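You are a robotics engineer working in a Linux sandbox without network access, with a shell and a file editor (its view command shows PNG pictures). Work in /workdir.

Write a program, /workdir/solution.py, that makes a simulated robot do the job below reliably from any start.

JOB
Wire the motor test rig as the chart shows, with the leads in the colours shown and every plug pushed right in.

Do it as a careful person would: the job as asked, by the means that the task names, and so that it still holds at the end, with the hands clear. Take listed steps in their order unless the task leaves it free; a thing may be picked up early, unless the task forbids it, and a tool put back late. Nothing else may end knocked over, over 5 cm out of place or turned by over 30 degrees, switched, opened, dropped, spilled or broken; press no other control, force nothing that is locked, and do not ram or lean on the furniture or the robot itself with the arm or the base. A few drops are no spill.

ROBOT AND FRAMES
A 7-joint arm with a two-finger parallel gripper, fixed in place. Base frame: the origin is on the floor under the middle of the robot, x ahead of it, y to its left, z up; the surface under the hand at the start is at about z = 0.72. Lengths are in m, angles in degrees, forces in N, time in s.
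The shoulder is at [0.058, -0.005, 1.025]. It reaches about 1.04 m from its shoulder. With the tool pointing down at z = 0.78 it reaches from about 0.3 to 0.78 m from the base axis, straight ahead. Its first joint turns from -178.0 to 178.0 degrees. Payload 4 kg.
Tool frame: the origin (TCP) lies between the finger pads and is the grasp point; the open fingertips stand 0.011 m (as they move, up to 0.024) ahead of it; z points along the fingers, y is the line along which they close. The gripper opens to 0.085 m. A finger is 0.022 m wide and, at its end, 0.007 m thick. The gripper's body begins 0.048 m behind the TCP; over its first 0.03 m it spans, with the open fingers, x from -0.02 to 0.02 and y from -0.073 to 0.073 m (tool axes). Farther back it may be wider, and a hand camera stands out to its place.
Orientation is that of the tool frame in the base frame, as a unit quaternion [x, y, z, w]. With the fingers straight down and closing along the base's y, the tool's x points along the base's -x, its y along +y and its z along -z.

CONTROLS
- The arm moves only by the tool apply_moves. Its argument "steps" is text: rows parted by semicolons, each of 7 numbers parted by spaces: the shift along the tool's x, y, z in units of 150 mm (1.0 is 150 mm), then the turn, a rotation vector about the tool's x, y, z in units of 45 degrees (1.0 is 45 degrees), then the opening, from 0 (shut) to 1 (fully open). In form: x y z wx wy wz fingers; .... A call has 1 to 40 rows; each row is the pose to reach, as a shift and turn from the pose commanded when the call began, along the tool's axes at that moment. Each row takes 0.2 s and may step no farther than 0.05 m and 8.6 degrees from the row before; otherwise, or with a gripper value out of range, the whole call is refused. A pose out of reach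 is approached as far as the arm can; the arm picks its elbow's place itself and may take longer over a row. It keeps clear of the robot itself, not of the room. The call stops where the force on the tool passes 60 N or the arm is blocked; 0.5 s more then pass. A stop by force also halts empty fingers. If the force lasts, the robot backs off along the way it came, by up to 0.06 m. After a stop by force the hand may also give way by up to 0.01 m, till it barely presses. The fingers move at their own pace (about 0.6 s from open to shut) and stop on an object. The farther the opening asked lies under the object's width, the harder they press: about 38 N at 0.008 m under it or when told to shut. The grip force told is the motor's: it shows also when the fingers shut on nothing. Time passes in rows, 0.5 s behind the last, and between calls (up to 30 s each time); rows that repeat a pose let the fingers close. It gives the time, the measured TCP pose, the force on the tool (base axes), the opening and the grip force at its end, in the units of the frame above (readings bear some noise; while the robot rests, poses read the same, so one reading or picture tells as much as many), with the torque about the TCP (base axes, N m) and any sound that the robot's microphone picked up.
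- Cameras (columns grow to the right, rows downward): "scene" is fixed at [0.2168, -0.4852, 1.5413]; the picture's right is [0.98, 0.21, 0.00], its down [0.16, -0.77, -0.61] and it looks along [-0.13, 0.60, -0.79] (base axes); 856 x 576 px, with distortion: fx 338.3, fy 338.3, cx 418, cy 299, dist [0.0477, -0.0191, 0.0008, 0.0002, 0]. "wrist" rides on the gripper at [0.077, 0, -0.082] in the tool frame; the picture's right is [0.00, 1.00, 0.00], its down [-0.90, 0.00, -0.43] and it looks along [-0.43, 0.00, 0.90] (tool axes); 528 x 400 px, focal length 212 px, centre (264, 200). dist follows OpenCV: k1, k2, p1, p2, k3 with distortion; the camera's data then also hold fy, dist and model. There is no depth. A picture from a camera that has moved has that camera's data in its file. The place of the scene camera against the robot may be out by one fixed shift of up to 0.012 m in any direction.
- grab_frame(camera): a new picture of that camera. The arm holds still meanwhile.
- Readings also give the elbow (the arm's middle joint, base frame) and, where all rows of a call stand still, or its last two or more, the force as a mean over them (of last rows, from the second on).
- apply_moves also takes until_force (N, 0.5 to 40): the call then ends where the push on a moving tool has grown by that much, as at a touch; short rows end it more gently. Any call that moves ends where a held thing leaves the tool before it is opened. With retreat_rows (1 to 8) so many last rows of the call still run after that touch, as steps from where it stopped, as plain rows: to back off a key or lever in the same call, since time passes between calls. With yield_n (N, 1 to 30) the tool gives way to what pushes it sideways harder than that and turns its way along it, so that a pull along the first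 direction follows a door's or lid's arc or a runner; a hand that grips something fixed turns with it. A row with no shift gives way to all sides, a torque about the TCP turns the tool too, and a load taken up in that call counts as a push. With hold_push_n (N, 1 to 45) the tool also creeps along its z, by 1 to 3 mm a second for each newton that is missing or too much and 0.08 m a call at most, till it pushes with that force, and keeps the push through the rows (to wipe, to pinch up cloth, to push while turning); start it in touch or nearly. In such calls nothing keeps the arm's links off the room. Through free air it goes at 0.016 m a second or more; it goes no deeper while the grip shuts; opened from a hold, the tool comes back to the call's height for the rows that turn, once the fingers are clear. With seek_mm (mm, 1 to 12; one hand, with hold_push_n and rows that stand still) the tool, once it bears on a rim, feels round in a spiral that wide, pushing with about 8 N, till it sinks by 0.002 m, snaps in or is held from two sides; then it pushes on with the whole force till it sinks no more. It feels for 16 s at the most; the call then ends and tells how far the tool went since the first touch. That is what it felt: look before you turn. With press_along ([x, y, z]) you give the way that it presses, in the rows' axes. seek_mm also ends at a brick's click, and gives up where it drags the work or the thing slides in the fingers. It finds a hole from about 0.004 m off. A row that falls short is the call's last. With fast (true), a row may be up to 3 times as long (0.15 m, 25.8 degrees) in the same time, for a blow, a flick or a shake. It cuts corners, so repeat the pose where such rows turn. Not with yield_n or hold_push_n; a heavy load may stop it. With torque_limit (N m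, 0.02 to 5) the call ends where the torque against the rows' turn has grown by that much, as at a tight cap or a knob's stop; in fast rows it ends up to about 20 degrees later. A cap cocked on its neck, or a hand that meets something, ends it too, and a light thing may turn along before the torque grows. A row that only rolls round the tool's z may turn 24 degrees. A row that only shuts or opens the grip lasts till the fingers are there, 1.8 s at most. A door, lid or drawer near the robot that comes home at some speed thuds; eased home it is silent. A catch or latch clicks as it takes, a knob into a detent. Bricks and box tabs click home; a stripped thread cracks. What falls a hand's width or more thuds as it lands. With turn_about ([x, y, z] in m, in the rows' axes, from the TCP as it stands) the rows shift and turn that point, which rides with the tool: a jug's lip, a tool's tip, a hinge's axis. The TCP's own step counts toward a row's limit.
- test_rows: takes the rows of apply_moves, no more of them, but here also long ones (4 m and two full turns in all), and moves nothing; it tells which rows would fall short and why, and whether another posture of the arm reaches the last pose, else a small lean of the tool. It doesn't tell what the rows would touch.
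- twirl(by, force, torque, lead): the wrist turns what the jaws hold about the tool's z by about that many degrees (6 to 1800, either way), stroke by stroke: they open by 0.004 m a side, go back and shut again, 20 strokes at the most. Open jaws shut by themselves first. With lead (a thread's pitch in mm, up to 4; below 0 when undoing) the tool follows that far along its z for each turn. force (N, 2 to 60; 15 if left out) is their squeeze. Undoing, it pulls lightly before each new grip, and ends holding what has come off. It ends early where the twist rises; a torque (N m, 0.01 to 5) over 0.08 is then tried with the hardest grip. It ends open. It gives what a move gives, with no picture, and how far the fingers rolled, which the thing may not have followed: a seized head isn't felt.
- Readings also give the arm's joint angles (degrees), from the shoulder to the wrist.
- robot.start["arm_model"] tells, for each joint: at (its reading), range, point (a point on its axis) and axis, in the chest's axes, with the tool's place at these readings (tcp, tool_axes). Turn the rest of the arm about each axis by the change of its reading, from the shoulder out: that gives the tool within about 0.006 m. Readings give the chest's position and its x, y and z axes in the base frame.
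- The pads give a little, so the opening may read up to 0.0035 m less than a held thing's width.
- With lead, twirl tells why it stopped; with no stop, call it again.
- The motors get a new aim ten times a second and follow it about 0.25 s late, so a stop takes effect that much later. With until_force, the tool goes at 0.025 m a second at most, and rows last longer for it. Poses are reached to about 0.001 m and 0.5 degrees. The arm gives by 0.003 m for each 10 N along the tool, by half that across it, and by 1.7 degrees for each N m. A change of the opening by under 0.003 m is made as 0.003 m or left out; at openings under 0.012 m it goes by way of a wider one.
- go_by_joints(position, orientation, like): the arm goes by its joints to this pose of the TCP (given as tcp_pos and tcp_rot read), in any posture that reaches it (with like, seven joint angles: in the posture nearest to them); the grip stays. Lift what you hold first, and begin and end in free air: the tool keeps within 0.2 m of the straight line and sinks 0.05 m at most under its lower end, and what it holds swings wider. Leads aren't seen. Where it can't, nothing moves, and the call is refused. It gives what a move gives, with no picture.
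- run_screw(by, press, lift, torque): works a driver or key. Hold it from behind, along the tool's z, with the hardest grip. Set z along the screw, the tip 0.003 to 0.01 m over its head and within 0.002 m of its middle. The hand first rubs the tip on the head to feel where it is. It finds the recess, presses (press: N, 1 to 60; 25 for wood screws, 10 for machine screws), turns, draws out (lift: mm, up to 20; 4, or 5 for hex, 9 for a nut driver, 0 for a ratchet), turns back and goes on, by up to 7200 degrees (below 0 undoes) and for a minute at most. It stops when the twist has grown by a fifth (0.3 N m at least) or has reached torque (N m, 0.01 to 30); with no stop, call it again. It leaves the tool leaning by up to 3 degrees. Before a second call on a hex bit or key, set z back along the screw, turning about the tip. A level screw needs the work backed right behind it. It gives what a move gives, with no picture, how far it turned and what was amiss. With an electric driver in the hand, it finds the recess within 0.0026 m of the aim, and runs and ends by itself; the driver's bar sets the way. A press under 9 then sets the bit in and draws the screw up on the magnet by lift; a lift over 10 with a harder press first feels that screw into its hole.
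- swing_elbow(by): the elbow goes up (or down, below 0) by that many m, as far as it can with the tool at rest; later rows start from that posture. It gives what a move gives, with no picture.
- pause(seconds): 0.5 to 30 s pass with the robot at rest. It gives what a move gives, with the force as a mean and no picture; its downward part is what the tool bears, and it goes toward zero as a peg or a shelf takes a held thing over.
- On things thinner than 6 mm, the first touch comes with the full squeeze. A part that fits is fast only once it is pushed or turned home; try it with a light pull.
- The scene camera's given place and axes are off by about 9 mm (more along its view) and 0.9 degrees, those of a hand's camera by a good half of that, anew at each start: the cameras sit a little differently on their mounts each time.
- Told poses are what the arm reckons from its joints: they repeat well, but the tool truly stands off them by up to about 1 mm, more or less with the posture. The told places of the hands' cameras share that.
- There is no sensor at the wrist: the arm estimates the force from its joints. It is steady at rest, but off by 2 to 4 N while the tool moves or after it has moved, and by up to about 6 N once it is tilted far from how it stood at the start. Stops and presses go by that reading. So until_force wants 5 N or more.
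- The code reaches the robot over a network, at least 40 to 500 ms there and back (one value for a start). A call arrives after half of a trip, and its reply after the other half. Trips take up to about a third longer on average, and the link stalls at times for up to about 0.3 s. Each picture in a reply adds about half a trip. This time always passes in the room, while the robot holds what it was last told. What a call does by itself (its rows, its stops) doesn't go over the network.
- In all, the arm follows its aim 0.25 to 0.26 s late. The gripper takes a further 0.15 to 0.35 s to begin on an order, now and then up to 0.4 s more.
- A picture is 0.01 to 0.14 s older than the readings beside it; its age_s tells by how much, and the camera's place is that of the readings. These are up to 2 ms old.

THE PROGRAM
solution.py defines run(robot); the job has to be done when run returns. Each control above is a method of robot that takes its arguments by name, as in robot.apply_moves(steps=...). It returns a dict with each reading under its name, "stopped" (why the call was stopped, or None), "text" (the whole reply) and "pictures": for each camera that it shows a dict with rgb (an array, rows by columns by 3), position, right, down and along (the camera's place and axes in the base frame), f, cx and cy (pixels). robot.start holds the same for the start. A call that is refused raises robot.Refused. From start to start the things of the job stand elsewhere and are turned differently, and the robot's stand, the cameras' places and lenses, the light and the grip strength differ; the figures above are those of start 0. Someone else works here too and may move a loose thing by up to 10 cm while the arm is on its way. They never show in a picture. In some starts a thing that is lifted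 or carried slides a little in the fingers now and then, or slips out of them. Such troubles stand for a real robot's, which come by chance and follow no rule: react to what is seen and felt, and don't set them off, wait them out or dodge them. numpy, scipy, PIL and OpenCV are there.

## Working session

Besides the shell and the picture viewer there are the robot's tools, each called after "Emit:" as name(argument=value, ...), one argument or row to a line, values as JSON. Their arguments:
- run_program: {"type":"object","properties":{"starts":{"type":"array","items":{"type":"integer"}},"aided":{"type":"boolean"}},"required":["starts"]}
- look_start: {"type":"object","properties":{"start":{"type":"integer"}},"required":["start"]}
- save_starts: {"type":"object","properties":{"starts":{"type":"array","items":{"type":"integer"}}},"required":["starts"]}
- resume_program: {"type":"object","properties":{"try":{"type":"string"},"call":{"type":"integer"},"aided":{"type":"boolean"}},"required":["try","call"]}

Start 0 reads:
time: 0.0
tcp_pos: [0.4399, 0.134, 1.1134]
tcp_rot: [0.0, 1.0, 0.0, 0.0]
wrist_force: [0.0, 0.0, 0.0]
wrist_torque: [0.0, 0.0, 0.0]
width: 0.0853
gripper_force: 0.3
joint angles: [-21.8, 21.5, -61.5, 78.9, 18.8, 90.5, 142.2]
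elbow: [0.1948, -0.0628, 1.4179]
chest position: [0.0001, 0.0002, 1.0247]
chest axes: [[1.0, 0.0, 0.0], [0.0, 1.0, 0.0], [0.0, 0.0, 1.0]]
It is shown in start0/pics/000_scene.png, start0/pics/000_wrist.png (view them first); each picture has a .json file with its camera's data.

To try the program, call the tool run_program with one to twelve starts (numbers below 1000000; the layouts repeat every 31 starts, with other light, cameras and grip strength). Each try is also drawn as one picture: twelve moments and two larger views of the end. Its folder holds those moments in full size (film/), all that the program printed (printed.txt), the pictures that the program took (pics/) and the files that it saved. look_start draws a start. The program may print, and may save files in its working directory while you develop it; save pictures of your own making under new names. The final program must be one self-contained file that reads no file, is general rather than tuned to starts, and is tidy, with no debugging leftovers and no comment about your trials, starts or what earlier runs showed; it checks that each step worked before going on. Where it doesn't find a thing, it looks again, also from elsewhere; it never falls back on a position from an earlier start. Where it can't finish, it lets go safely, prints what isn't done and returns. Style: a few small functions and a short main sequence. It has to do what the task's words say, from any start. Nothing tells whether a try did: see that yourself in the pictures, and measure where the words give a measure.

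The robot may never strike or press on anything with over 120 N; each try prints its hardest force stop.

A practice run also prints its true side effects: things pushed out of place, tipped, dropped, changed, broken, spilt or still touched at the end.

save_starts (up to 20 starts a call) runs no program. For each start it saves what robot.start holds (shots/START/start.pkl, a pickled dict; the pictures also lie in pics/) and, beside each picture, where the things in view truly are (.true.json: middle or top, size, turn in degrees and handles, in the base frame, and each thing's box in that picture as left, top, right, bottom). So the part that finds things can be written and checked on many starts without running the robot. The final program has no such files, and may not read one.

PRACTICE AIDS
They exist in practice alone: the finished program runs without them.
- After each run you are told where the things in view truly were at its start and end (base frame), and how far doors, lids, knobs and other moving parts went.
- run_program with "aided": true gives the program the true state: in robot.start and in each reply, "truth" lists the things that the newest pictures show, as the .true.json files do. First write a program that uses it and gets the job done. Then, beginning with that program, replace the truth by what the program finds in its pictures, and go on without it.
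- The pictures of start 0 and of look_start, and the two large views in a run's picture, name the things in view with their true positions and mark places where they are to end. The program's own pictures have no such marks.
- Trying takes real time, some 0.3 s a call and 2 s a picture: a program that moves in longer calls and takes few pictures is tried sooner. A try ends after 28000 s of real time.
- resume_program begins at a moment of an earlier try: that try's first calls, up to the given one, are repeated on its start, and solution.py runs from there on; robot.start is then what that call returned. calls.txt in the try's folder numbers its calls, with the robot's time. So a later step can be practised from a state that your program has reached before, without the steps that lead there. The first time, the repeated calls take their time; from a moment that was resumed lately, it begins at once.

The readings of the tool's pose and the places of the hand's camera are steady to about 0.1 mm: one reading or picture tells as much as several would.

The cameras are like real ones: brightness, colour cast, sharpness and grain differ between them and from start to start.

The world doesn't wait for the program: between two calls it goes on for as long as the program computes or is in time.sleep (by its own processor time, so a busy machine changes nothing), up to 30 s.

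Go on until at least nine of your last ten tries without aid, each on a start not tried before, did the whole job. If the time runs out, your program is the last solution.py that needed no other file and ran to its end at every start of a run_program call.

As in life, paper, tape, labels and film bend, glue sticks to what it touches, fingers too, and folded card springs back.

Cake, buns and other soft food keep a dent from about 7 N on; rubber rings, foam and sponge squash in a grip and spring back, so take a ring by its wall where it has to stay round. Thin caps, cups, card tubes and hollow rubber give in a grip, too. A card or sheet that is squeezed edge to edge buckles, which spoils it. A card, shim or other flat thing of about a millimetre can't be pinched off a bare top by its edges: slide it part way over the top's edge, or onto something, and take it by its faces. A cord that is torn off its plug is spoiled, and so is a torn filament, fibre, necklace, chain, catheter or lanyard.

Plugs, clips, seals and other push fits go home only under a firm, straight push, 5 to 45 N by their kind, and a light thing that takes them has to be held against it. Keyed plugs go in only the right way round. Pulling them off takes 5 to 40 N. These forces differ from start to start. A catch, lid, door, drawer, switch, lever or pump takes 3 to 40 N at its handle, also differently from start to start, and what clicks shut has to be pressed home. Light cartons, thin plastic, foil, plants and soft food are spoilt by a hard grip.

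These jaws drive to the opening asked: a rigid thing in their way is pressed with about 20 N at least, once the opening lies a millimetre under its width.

```bash
cd /workdir; ls -laR . | head -50; cat start0/pics/*.json; nproc; python -V
```

```text
.:
total 16
drwxr-xr-x  4 agent agent 4096 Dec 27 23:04 .
drwxr-xr-x 22 root  root  4096 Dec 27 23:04 ..
drwxr-xr-x  2 agent agent 4096 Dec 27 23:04 pics
drwxr-xr-x  3 agent agent 4096 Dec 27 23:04 start0

./pics:
total 8
drwxr-xr-x 2 agent agent 4096 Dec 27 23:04 .
drwxr-xr-x 4 agent agent 4096 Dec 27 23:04 ..

./start0:
total 12
drwxr-xr-x 3 agent agent 4096 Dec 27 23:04 .
drwxr-xr-x 4 agent agent 4096 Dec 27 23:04 ..
drwxr-xr-x 2 agent agent 4096 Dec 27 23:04 pics

./start0/pics:
total 1012
drwxr-xr-x 2 agent agent   4096 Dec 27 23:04 .
drwxr-xr-x 3 agent agent   4096 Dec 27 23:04 ..
-rw-r--r-- 1 agent agent    275 Jan  1  1970 000_scene.json
-rw-r--r-- 1 agent agent 680360 Jan  1  1970 000_scene.png
-rw-r--r-- 1 agent agent    197 Jan  1  1970 000_wrist.json
-rw-r--r-- 1 agent agent 334085 Jan  1  1970 000_wrist.png
{"position": [0.2168, -0.4852, 1.5413], "right": [0.9781, 0.208, 0.0], "down": [0.1643, -0.7726, -0.6132], "along": [-0.1276, 0.5998, -0.7899], "f": 338.3, "cx": 418.0, "cy": 299.0, "fy": 338.3, "dist": [0.0477, -0.0191, 0.0008, 0.0002, 0], "model": "radial", "age_s": 0.106}{"position": [0.3629, 0.1339, 1.1953], "right": [0.0008, 1.0, -0.0003], "down": [0.9028, -0.0006, 0.4301], "along": [0.4301, -0.0006, -0.9028], "f": 212.1, "cx": 264.0, "cy": 200.0, "age_s": 0.019}2
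Python 3.13.15
```

View /workdir/start0/pics/000_scene.png

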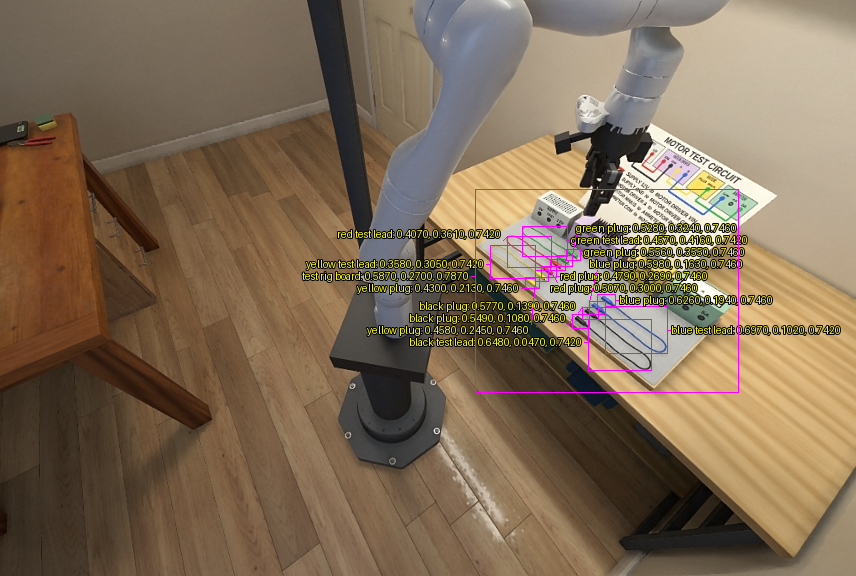

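View /workdir/start0/pics/000_wrist.png

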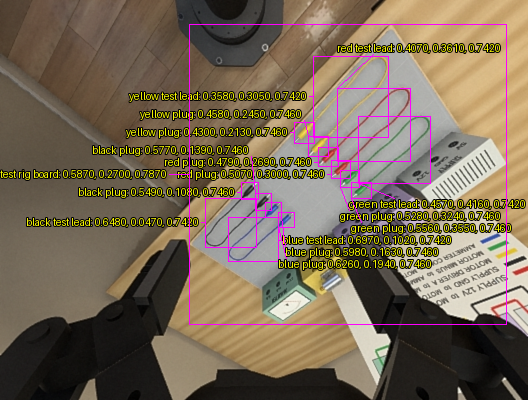

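Emit:
save_starts(
  starts=[0,1,2,3,4,5,6,7,8,9,10,11],
)

```text
shots/0: start.pkl, pics/000_scene.true.json, pics/000_wrist.true.json
shots/1: start.pkl, pics/000_scene.true.json, pics/000_wrist.true.json
shots/2: start.pkl, pics/000_scene.true.json, pics/000_wrist.true.json
shots/3: start.pkl, pics/000_scene.true.json, pics/000_wrist.true.json
shots/4: start.pkl, pics/000_scene.true.json, pics/000_wrist.true.json
shots/5: start.pkl, pics/000_scene.true.json, pics/000_wrist.true.json
shots/6: start.pkl, pics/000_scene.true.json, pics/000_wrist.true.json
shots/7: start.pkl, pics/000_scene.true.json, pics/000_wrist.true.json
shots/8: start.pkl, pics/000_scene.true.json, pics/000_wrist.true.json
shots/9: start.pkl, pics/000_scene.true.json, pics/000_wrist.true.json
shots/10: start.pkl, pics/000_scene.true.json, pics/000_wrist.true.json
shots/11: start.pkl, pics/000_scene.true.json, pics/000_wrist.true.json
```

Emit:
look_start(
  start=1,
)

```text
time: 0.0
tcp_pos: [0.1789, 0.3313, 1.1358]
tcp_rot: [0.0, 1.0, 0.0, 0.0]
wrist_force: [0.0, 0.0, 0.0]
wrist_torque: [0.0, 0.0, 0.0]
width: 0.0853
gripper_force: 0.1
joint angles: [70.2, 5.1, 0.2, 84.6, 0.0, 90.3, 110.0]
elbow: [0.0781, 0.0329, 1.4441]
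chest position: [-0.0001, -0.0, 1.0249]
chest axes: [[1.0, 0.0, 0.0], [0.0, 1.0, 0.0], [0.0, 0.0, 1.0]]
pictures: runs/002_start1/pics/000_scene.png, runs/002_start1/pics/000_wrist.png
```

```bash
cd /workdir; ls -R shots/0; cat shots/0/pics/000_scene.true.json; echo; cat shots/0/pics/000_wrist.true.json; python -c "
import pickle
d=pickle.load(open('shots/0/start.pkl','rb'))
for k,v in d.items():
    if k=='pictures':
        for c,p in v.items(): print(c,{a:(b if a!='rgb' else b.shape) for a,b in p.items()})
    else: print(k,repr(v))
"; pip list 2>/dev/null
```

```text
shots/0:
pics
start.pkl

shots/0/pics:
000_scene.json
000_scene.png
000_scene.true.json
000_wrist.json
000_wrist.png
000_wrist.true.json
{"time_s": 0.0, "things": [{"name": "red test lead", "centre": [0.407, 0.361, 0.742], "corners": [[0.346, 0.398, 0.742], [0.457, 0.288, 0.746], [0.485, 0.32, 0.746], [0.364, 0.417, 0.742]], "top_z": 0.746, "box": [507, 236, 551, 267]}, {"name": "red plug", "centre": [0.479, 0.269, 0.746], "size": [0.013, 0.013, 0.043], "yaw": 48.0, "tilt": 90, "foot_top_z": [0.738, 0.754], "box": [541, 266, 556, 277]}, {"name": "red plug", "centre": [0.507, 0.3, 0.746], "size": [0.013, 0.013, 0.043], "yaw": 48.0, "tilt": 90, "foot_top_z": [0.738, 0.754], "box": [550, 259, 565, 270]}, {"name": "black test lead", "centre": [0.648, 0.047, 0.742], "corners": [[0.571, 0.088, 0.746], [0.692, -0.012, 0.742], [0.712, 0.009, 0.742], [0.599, 0.119, 0.746]], "top_z": 0.746, "box": [588, 319, 651, 370]}, {"name": "black plug", "centre": [0.549, 0.108, 0.746], "size": [0.013, 0.013, 0.043], "yaw": 48.0, "tilt": 90, "foot_top_z": [0.738, 0.754], "box": [572, 314, 589, 328]}, {"name": "black plug", "centre": [0.577, 0.139, 0.746], "size": [0.013, 0.013, 0.043], "yaw": 48.0, "tilt": 90, "foot_top_z":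 [0.738, 0.754], "box": [582, 307, 598, 319]}, {"name": "yellow test lead", "centre": [0.358, 0.305, 0.742], "corners": [[0.295, 0.338, 0.742], [0.408, 0.233, 0.746], [0.436, 0.264, 0.746], [0.314, 0.361, 0.742]], "top_z": 0.746, "box": [490, 245, 535, 278]}, {"name": "yellow plug", "centre": [0.43, 0.213, 0.746], "size": [0.013, 0.013, 0.043], "yaw": 48.0, "tilt": 90, "foot_top_z": [0.738, 0.754], "box": [525, 277, 539, 288]}, {"name": "yellow plug", "centre": [0.458, 0.245, 0.746], "size": [0.013, 0.013, 0.043], "yaw": 48.0, "tilt": 90, "foot_top_z": [0.738, 0.754], "box": [535, 270, 548, 281]}, {"name": "green test lead", "centre": [0.457, 0.416, 0.742], "corners": [[0.395, 0.449, 0.742], [0.506, 0.343, 0.746], [0.534, 0.375, 0.746], [0.413, 0.473, 0.742]], "top_z": 0.746, "box": [522, 226, 567, 256]}, {"name": "green plug", "centre": [0.528, 0.324, 0.746], "size": [0.013, 0.013, 0.043], "yaw": 48.0, "tilt": 90, "foot_top_z": [0.738, 0.754], "box": [557, 255, 572, 266]}, {"name": "green plug", "centre": [0.556, 0.355, 0.746], "size": [0.013, 0.013, 0.043], "yaw": 48.0, "tilt": 90, "foot_top_z": [0.738, 0.754], "box": [566, 249, 580, 260]}, {"name": "blue test lead", "centre": [0.697, 0.102, 0.742], "corners": [[0.62, 0.143, 0.746], [0.737, 0.045, 0.742], [0.759, 0.069, 0.742], [0.648, 0.174, 0.746]], "top_z": 0.746, "box": [605, 306, 667, 353]}, {"name": "blue plug", "centre": [0.598, 0.163, 0.746], "size": [0.013, 0.013, 0.043], "yaw": 48.0, "tilt": 90, "foot_top_z": [0.738, 0.754], "box": [589, 301, 605, 314]}, {"name": "blue plug", "centre": [0.626, 0.194, 0.746], "size": [0.013, 0.013, 0.043], "yaw": 48.0, "tilt": 90, "foot_top_z": [0.738, 0.754], "box": [597, 294, 615, 307]}, {"name": "test rig board", "centre": [0.587, 0.27, 0.787], "size": [0.62, 0.33, 0.135],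 "yaw": -42.0, "tilt": 0, "foot_top_z": [0.72, 0.855], "box": [475, 189, 738, 392]}]}
{"time_s": 0.0, "things": [{"name": "red test lead", "centre": [0.407, 0.361, 0.742], "corners": [[0.346, 0.398, 0.742], [0.457, 0.288, 0.746], [0.485, 0.32, 0.746], [0.364, 0.417, 0.742]], "top_z": 0.746, "box": [337, 88, 410, 161]}, {"name": "red plug", "centre": [0.479, 0.269, 0.746], "size": [0.013, 0.013, 0.043], "yaw": 48.0, "tilt": 90, "foot_top_z": [0.738, 0.754], "box": [318, 147, 338, 166]}, {"name": "red plug", "centre": [0.507, 0.3, 0.746], "size": [0.013, 0.013, 0.043], "yaw": 48.0, "tilt": 90, "foot_top_z": [0.738, 0.754], "box": [331, 160, 350, 178]}, {"name": "black test lead", "centre": [0.648, 0.047, 0.742], "corners": [[0.571, 0.088, 0.746], [0.692, -0.012, 0.742], [0.712, 0.009, 0.742], [0.599, 0.119, 0.746]], "top_z": 0.746, "box": [205, 198, 256, 247]}, {"name": "black plug", "centre": [0.549, 0.108, 0.746], "size": [0.013, 0.013, 0.043], "yaw": 48.0, "tilt": 90, "foot_top_z": [0.738, 0.754], "box": [241, 182, 258, 199]}, {"name": "black plug", "centre": [0.577, 0.139, 0.746], "size": [0.013, 0.013, 0.043], "yaw": 48.0, "tilt": 90, "foot_top_z": [0.738, 0.754], "box": [255, 193, 271, 210]}, {"name": "yellow test lead", "centre": [0.358, 0.305, 0.742], "corners": [[0.295, 0.338, 0.742], [0.408, 0.233, 0.746], [0.436, 0.264, 0.746], [0.314, 0.361, 0.742]], "top_z": 0.746, "box": [313, 56, 388, 137]}, {"name": "yellow plug", "centre": [0.43, 0.213, 0.746], "size": [0.013, 0.013, 0.043], "yaw": 48.0, "tilt": 90, "foot_top_z": [0.738, 0.754], "box": [294, 122, 314, 143]}, {"name": "yellow plug", "centre": [0.458, 0.245, 0.746], "size": [0.013, 0.013, 0.043], "yaw": 48.0, "tilt": 90, "foot_top_z": [0.738, 0.754], "box": [308, 136, 328, 156]}, {"name": "green test lead",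 "centre": [0.457, 0.416, 0.742], "corners": [[0.395, 0.449, 0.742], [0.506, 0.343, 0.746], [0.534, 0.375, 0.746], [0.413, 0.473, 0.742]], "top_z": 0.746, "box": [358, 116, 430, 183]}, {"name": "green plug", "centre": [0.528, 0.324, 0.746], "size": [0.013, 0.013, 0.043], "yaw": 48.0, "tilt": 90, "foot_top_z": [0.738, 0.754], "box": [340, 170, 359, 187]}, {"name": "green plug", "centre": [0.556, 0.355, 0.746], "size": [0.013, 0.013, 0.043], "yaw": 48.0, "tilt": 90, "foot_top_z": [0.738, 0.754], "box": [351, 182, 371, 198]}, {"name": "blue test lead", "centre": [0.697, 0.102, 0.742], "corners": [[0.62, 0.143, 0.746], [0.737, 0.045, 0.742], [0.759, 0.069, 0.742], [0.648, 0.174, 0.746]], "top_z": 0.746, "box": [228, 217, 278, 261]}, {"name": "blue plug", "centre": [0.598, 0.163, 0.746], "size": [0.013, 0.013, 0.043], "yaw": 48.0, "tilt": 90, "foot_top_z": [0.738, 0.754], "box": [265, 202, 281, 217]}, {"name": "blue plug", "centre": [0.626, 0.194, 0.746], "size": [0.013, 0.013, 0.043], "yaw": 48.0, "tilt": 90, "foot_top_z": [0.738, 0.754], "box": [278, 212, 294, 227]}, {"name": "test rig board", "centre": [0.587, 0.27, 0.787], "size": [0.62, 0.33, 0.135], "yaw": -42.0, "tilt": 0, "foot_top_z": [0.72, 0.855], "box": [189, 24, 506, 324]}]}stopped None
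text 'time: 0.0\ntcp_pos: [0.4399, 0.134, 1.1134]\ntcp_rot: [0.0, 1.0, 0.0, 0.0]\nwrist_force: [0.0, 0.0, 0.0]\nwrist_torque: [0.0, 0.0, 0.0]\nwidth: 0.0853\ngripper_force: 0.3\njoint angles: [-21.8, 21.5, -61.5, 78.9, 18.8, 90.5, 142.2]\nelbow: [0.1948, -0.0628, 1.4179]\nchest position: [0.0001, 0.0002, 1.0247]\nchest axes: [[1.0, 0.0, 0.0], [0.0, 1.0, 0.0], [0.0, 0.0, 1.0]]'
time 0.0
tcp_pos [0.4399, 0.134, 1.1134]
tcp_rot [0.0, 1.0, 0.0, 0.0]
wrist_force [0.0, 0.0, 0.0]
wrist_torque [0.0, 0.0, 0.0]
width 0.0853
gripper_force 0.3
joint angles [-21.8, 21.5, -61.5, 78.9, 18.8, 90.5, 142.2]
elbow [0.1948, -0.0628, 1.4179]
chest position [0.0001, 0.0002, 1.0247]
chest axes [[1.0, 0.0, 0.0], [0.0, 1.0, 0.0], [0.0, 0.0, 1.0]]
scene {'position': array([ 0.2168, -0.4852,  1.5413]), 'right': array([0.9781, 0.208 , 0.    ]), 'down': array([ 0.1643, -0.7726, -0.6132]), 'along': array([-0.1276,  0.5998, -0.7899]), 'f': 338.3, 'cx': 418.0, 'cy': 299.0, 'fy': 338.3, 'dist': array([ 0.0477, -0.0191,  0.0008,  0.0002,  0.    ]), 'model': 'radial', 'age_s': 0.106, 'rgb': (576, 856, 3)}
wrist {'position': array([0.3629, 0.1339, 1.1953]), 'right': array([ 8.e-04,  1.e+00, -3.e-04]), 'down': array([ 9.028e-01, -6.000e-04,  4.301e-01]), 'along': array([ 4.301e-01, -6.000e-04, -9.028e-01]), 'f': 212.1, 'cx': 264.0, 'cy': 200.0, 'age_s': 0.019, 'rgb': (400, 528, 3)}
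arm_model {'at': [-21.79, 21.52, -61.47, 78.87, 18.8, 90.45, 142.2], 'range': [[-175.0, 175.0], [-126.0, 126.0], [-175.0, 175.0], [2.0, 145.0], [-175.0, 175.0], [-117.0, 117.0], [-175.0, 175.0]], 'point': [[0.06, 0.0, -0.1284], [0.058, -0.005, 0.0], [0.1273, -0.0396, 0.1957], [0.1952, -0.0634, 0.3935], [0.3563, 0.069, 0.3972], [0.4399, 0.134, 0.398], [0.4398, 0.1341, 0.2305]], 'axis': [[0.0, 0.0, 1.0], [0.3712, 0.9286, 0.0], [-0.3405, 0.1361, -0.9303], [-0.5816, 0.7469, 0.3222], [-0.7906, -0.6123, -0.0078], [-0.6123, 0.7906, -0.0001], [0.0, 0.0002, 1.0]], 'slides': [False, False, False, False, False, False, False], 'tcp': [0.4398, 0.134, 0.0885], 'tool_axes': [[-1.0, 0.0008, 0.0], [0.0008, 1.0, -0.0002], [0.0, -0.0002, -1.0]]}
```

View /workdir/shots/0/pics/000_scene.png

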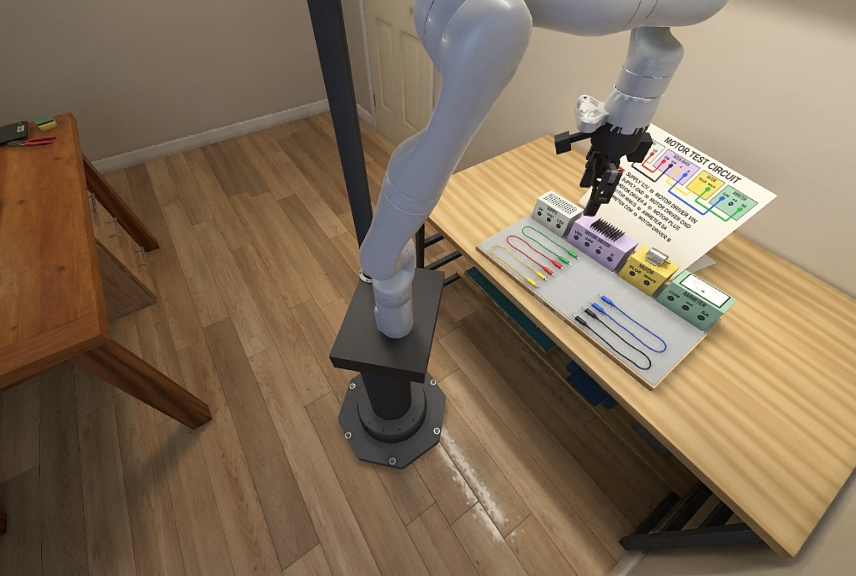

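View /workdir/shots/0/pics/000_wrist.png

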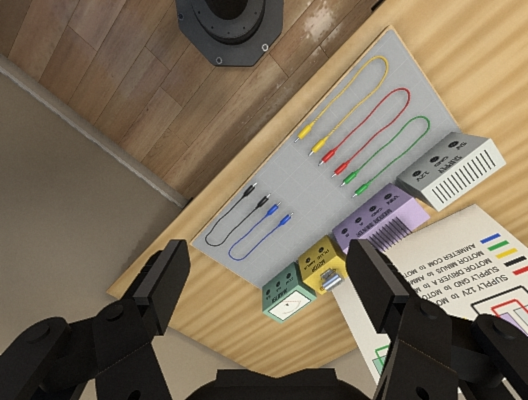

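View /workdir/v/a.png

```text
The path /workdir/v/a.png does not exist. Please provide a valid path.
```

View /workdir/v/b.png

```text
The path /workdir/v/b.png does not exist. Please provide a valid path.
```

View /workdir/v/c.png

```text
The path /workdir/v/c.png does not exist. Please provide a valid path.
```

```bash
cd /workdir; mkdir -p v; cat > m.py <<'E'
import json,cv2,numpy as np,sys
ims=[];ws=[]
for s in range(12):
    t=json.load(open(f'shots/{s}/pics/000_scene.true.json'))
    t2=json.load(open(f'shots/{s}/pics/000_wrist.true.json'))
    print(s,[x for x in t['things']+t2['things'] if 'test lead' not in x['name'] and 'plug' not in x['name']][:1], len(t['things']),len(t2['things']))
    im=cv2.imread(f'shots/{s}/pics/000_scene.png')
    w=cv2.imread(f'shots/{s}/pics/000_wrist.png')
    print(im.shape,w.shape)
    ims.append(cv2.resize(im,(640,430),interpolation=cv2.INTER_AREA))
    ws.append(w)
cv2.imwrite('v/a.png',np.vstack([np.hstack(ims[i*3:i*3+3]) for i in range(4)]))
cv2.imwrite('v/b.png',np.vstack([np.hstack(ws[i*3:i*3+3]) for i in range(4)]))
im=cv2.imread('shots/0/pics/000_scene.png')[110:400,460:800]
cv2.imwrite('v/c.png',cv2.resize(im,None,fx=4,fy=4,interpolation=cv2.INTER_CUBIC))
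E
python m.py
```

```text
0 [{'name': 'test rig board', 'centre': [0.587, 0.27, 0.787], 'size': [0.62, 0.33, 0.135], 'yaw': -42.0, 'tilt': 0, 'foot_top_z': [0.72, 0.855], 'box': [475, 189, 738, 392]}] 16 16
(576, 856, 3) (400, 528, 3)
1 [] 15 15
(576, 856, 3) (400, 528, 3)
2 [{'name': 'test rig board', 'centre': [0.417, 0.301, 0.787], 'size': [0.62, 0.33, 0.135], 'yaw': -41.0, 'tilt': 0, 'foot_top_z': [0.72, 0.855], 'box': [57, 401, 380, 558]}] 16 16
(576, 856, 3) (400, 528, 3)
3 [{'name': 'test rig board', 'centre': [0.508, 0.203, 0.787], 'size': [0.62, 0.33, 0.135], 'yaw': -44.0, 'tilt': 0, 'foot_top_z': [0.72, 0.855], 'box': [303, 244, 573, 424]}] 16 16
(576, 856, 3) (400, 528, 3)
4 [] 15 15
(576, 856, 3) (400, 528, 3)
5 [] 15 15
(576, 856, 3) (400, 528, 3)
6 [] 15 15
(576, 856, 3) (400, 528, 3)
7 [{'name': 'test rig board', 'centre': [0.544, 0.177, 0.787], 'size': [0.62, 0.33, 0.135], 'yaw': -44.0, 'tilt': 0, 'foot_top_z': [0.72, 0.855], 'box': [306, 258, 558, 391]}] 16 16
(576, 856, 3) (400, 528, 3)
8 [] 15 15
(576, 856, 3) (400, 528, 3)
9 [] 15 15
(576, 856, 3) (400, 528, 3)
10 [] 15 15
(576, 856, 3) (400, 528, 3)
11 [] 15 15
(576, 856, 3) (400, 528, 3)
```

View /workdir/v/a.png

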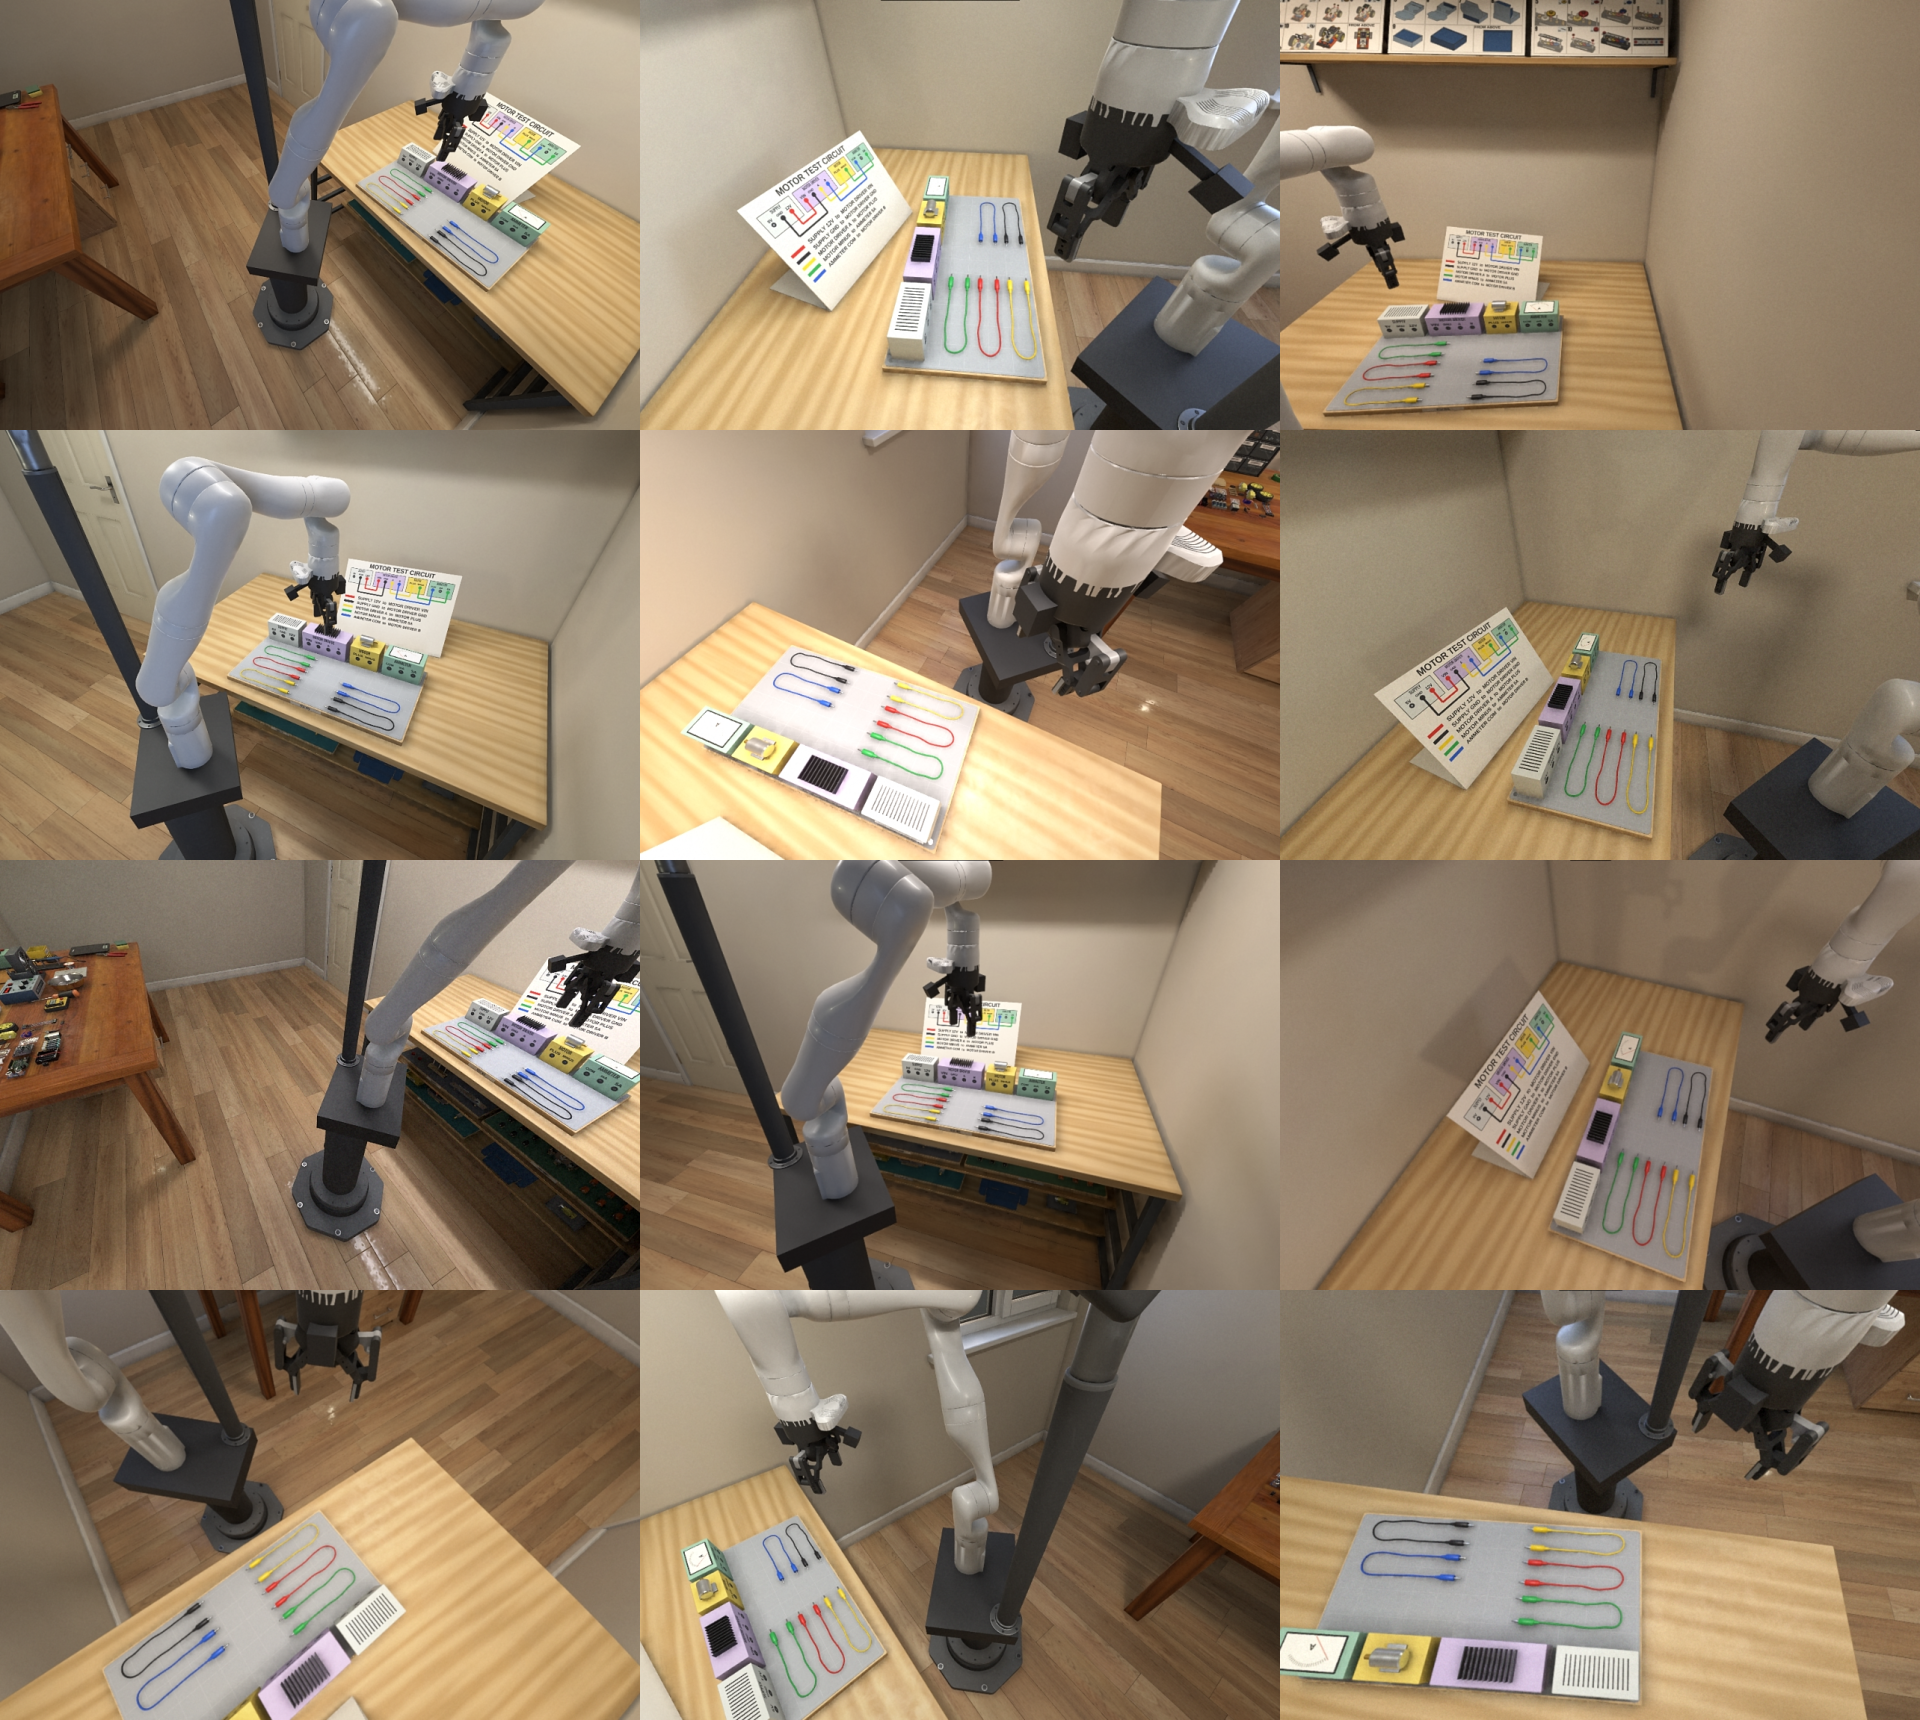

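View /workdir/v/b.png

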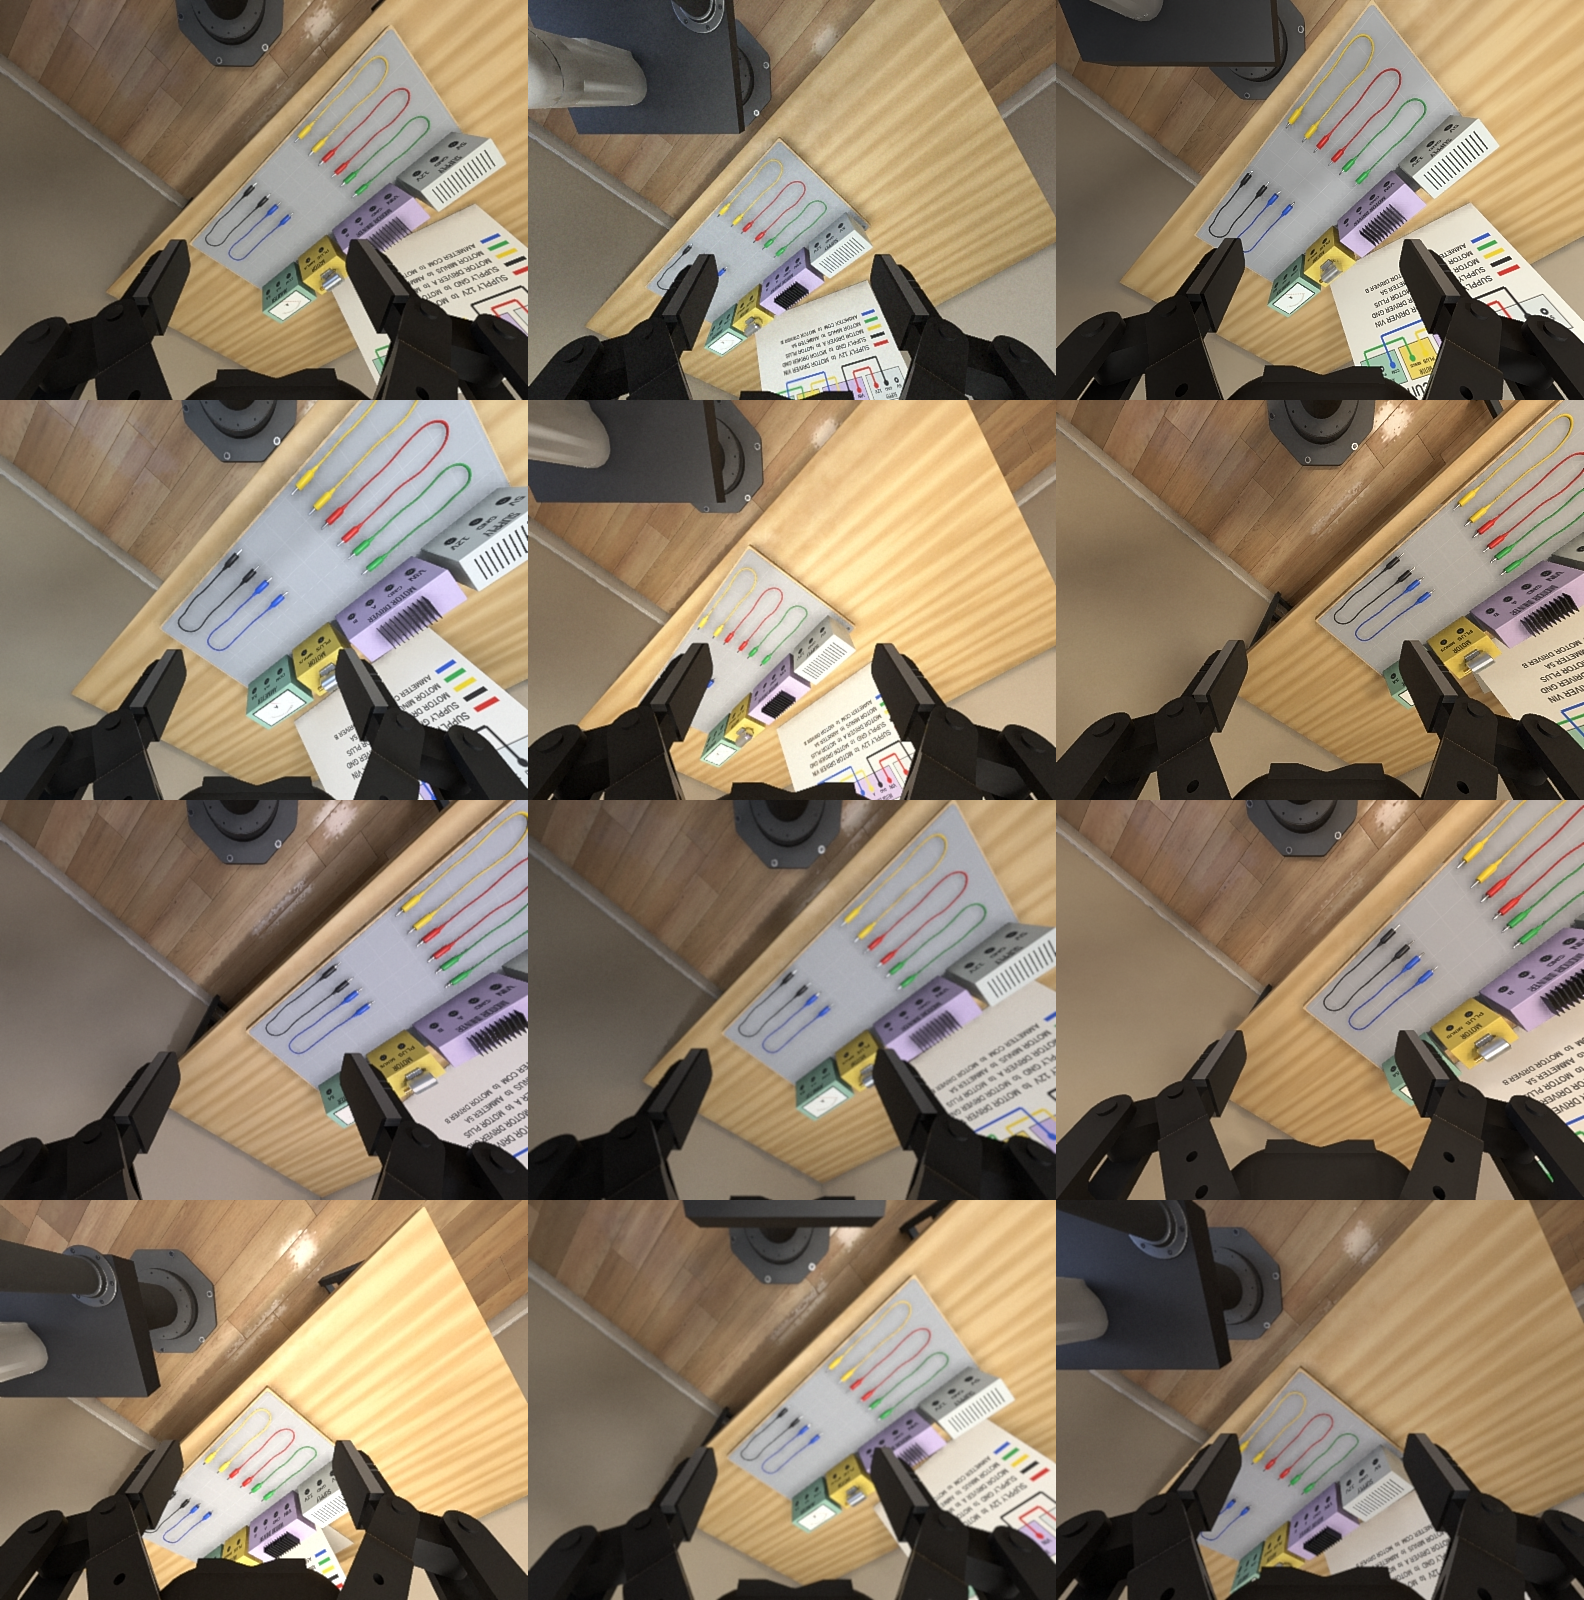

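View /workdir/v/c.png

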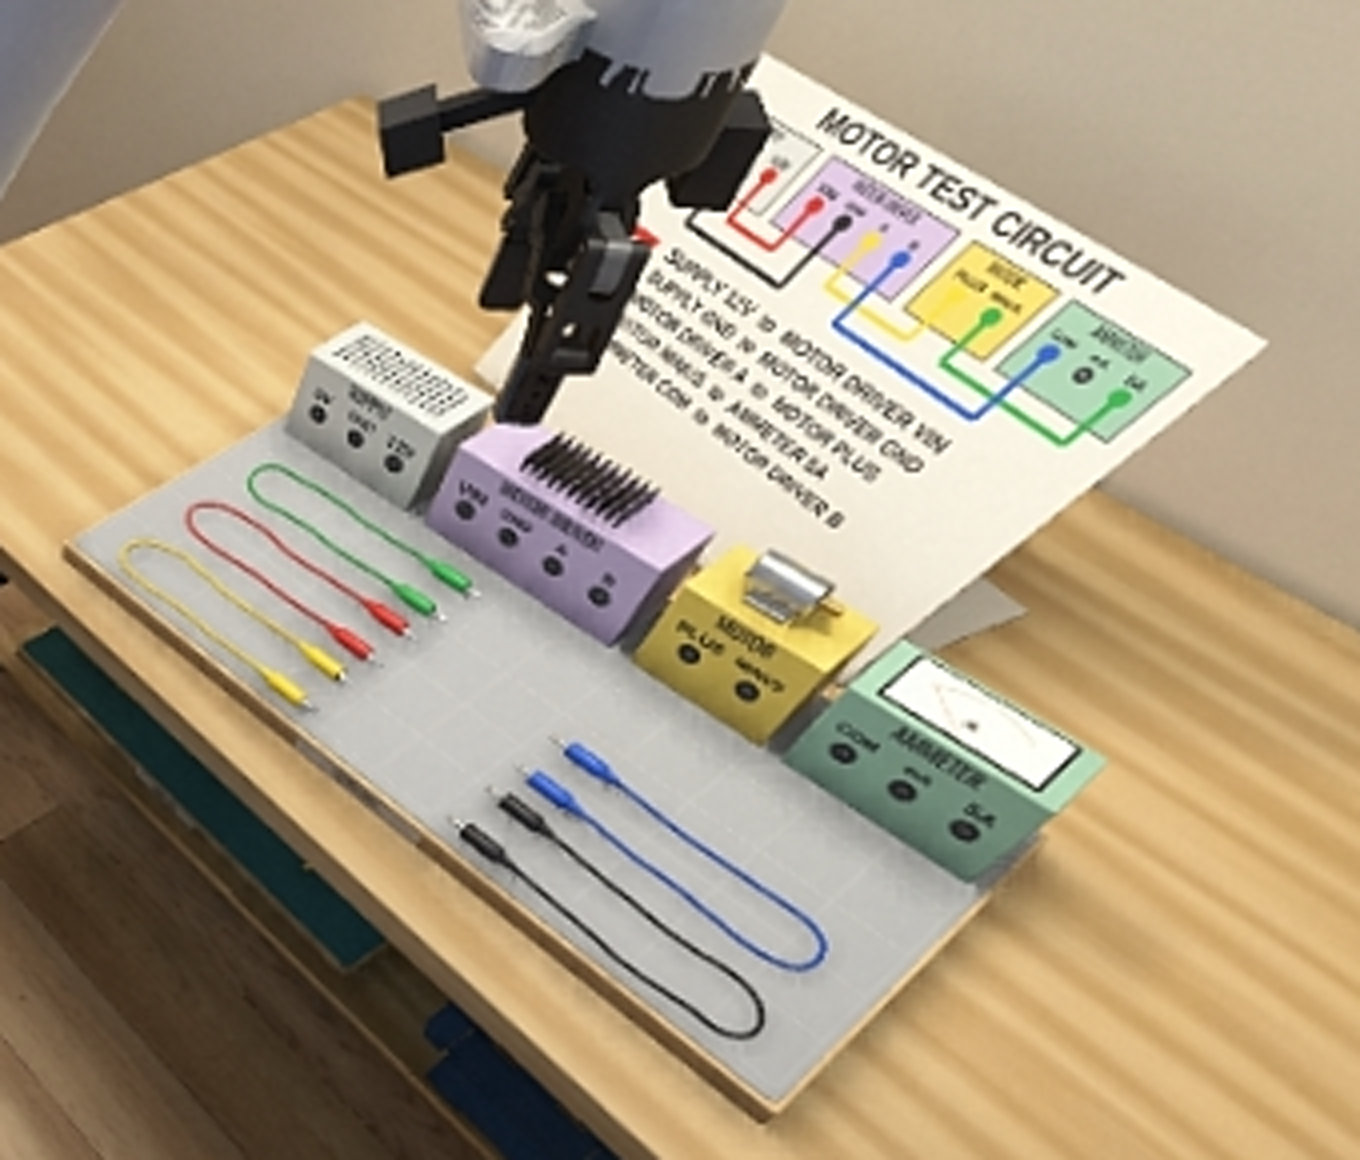

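Emit:
save_starts(
  starts=[12,13,14,15,16,17,18,19,20,21,22,23,24,25,26,27,28,29,30],
)

```text
shots/12: start.pkl, pics/000_scene.true.json, pics/000_wrist.true.json
shots/13: start.pkl, pics/000_scene.true.json, pics/000_wrist.true.json
shots/14: start.pkl, pics/000_scene.true.json, pics/000_wrist.true.json
shots/15: start.pkl, pics/000_scene.true.json, pics/000_wrist.true.json
shots/16: start.pkl, pics/000_scene.true.json, pics/000_wrist.true.json
shots/17: start.pkl, pics/000_scene.true.json, pics/000_wrist.true.json
shots/18: start.pkl, pics/000_scene.true.json, pics/000_wrist.true.json
shots/19: start.pkl, pics/000_scene.true.json, pics/000_wrist.true.json
shots/20: start.pkl, pics/000_scene.true.json, pics/000_wrist.true.json
shots/21: start.pkl, pics/000_scene.true.json, pics/000_wrist.true.json
shots/22: start.pkl, pics/000_scene.true.json, pics/000_wrist.true.json
shots/23: start.pkl, pics/000_scene.true.json, pics/000_wrist.true.json
shots/24: start.pkl, pics/000_scene.true.json, pics/000_wrist.true.json
shots/25: start.pkl, pics/000_scene.true.json, pics/000_wrist.true.json
shots/26: start.pkl, pics/000_scene.true.json, pics/000_wrist.true.json
shots/27: start.pkl, pics/000_scene.true.json, pics/000_wrist.true.json
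shots/28: start.pkl, pics/000_scene.true.json, pics/000_wrist.true.json
shots/29: start.pkl, pics/000_scene.true.json, pics/000_wrist.true.json
shots/30: start.pkl, pics/000_scene.true.json, pics/000_wrist.true.json
```

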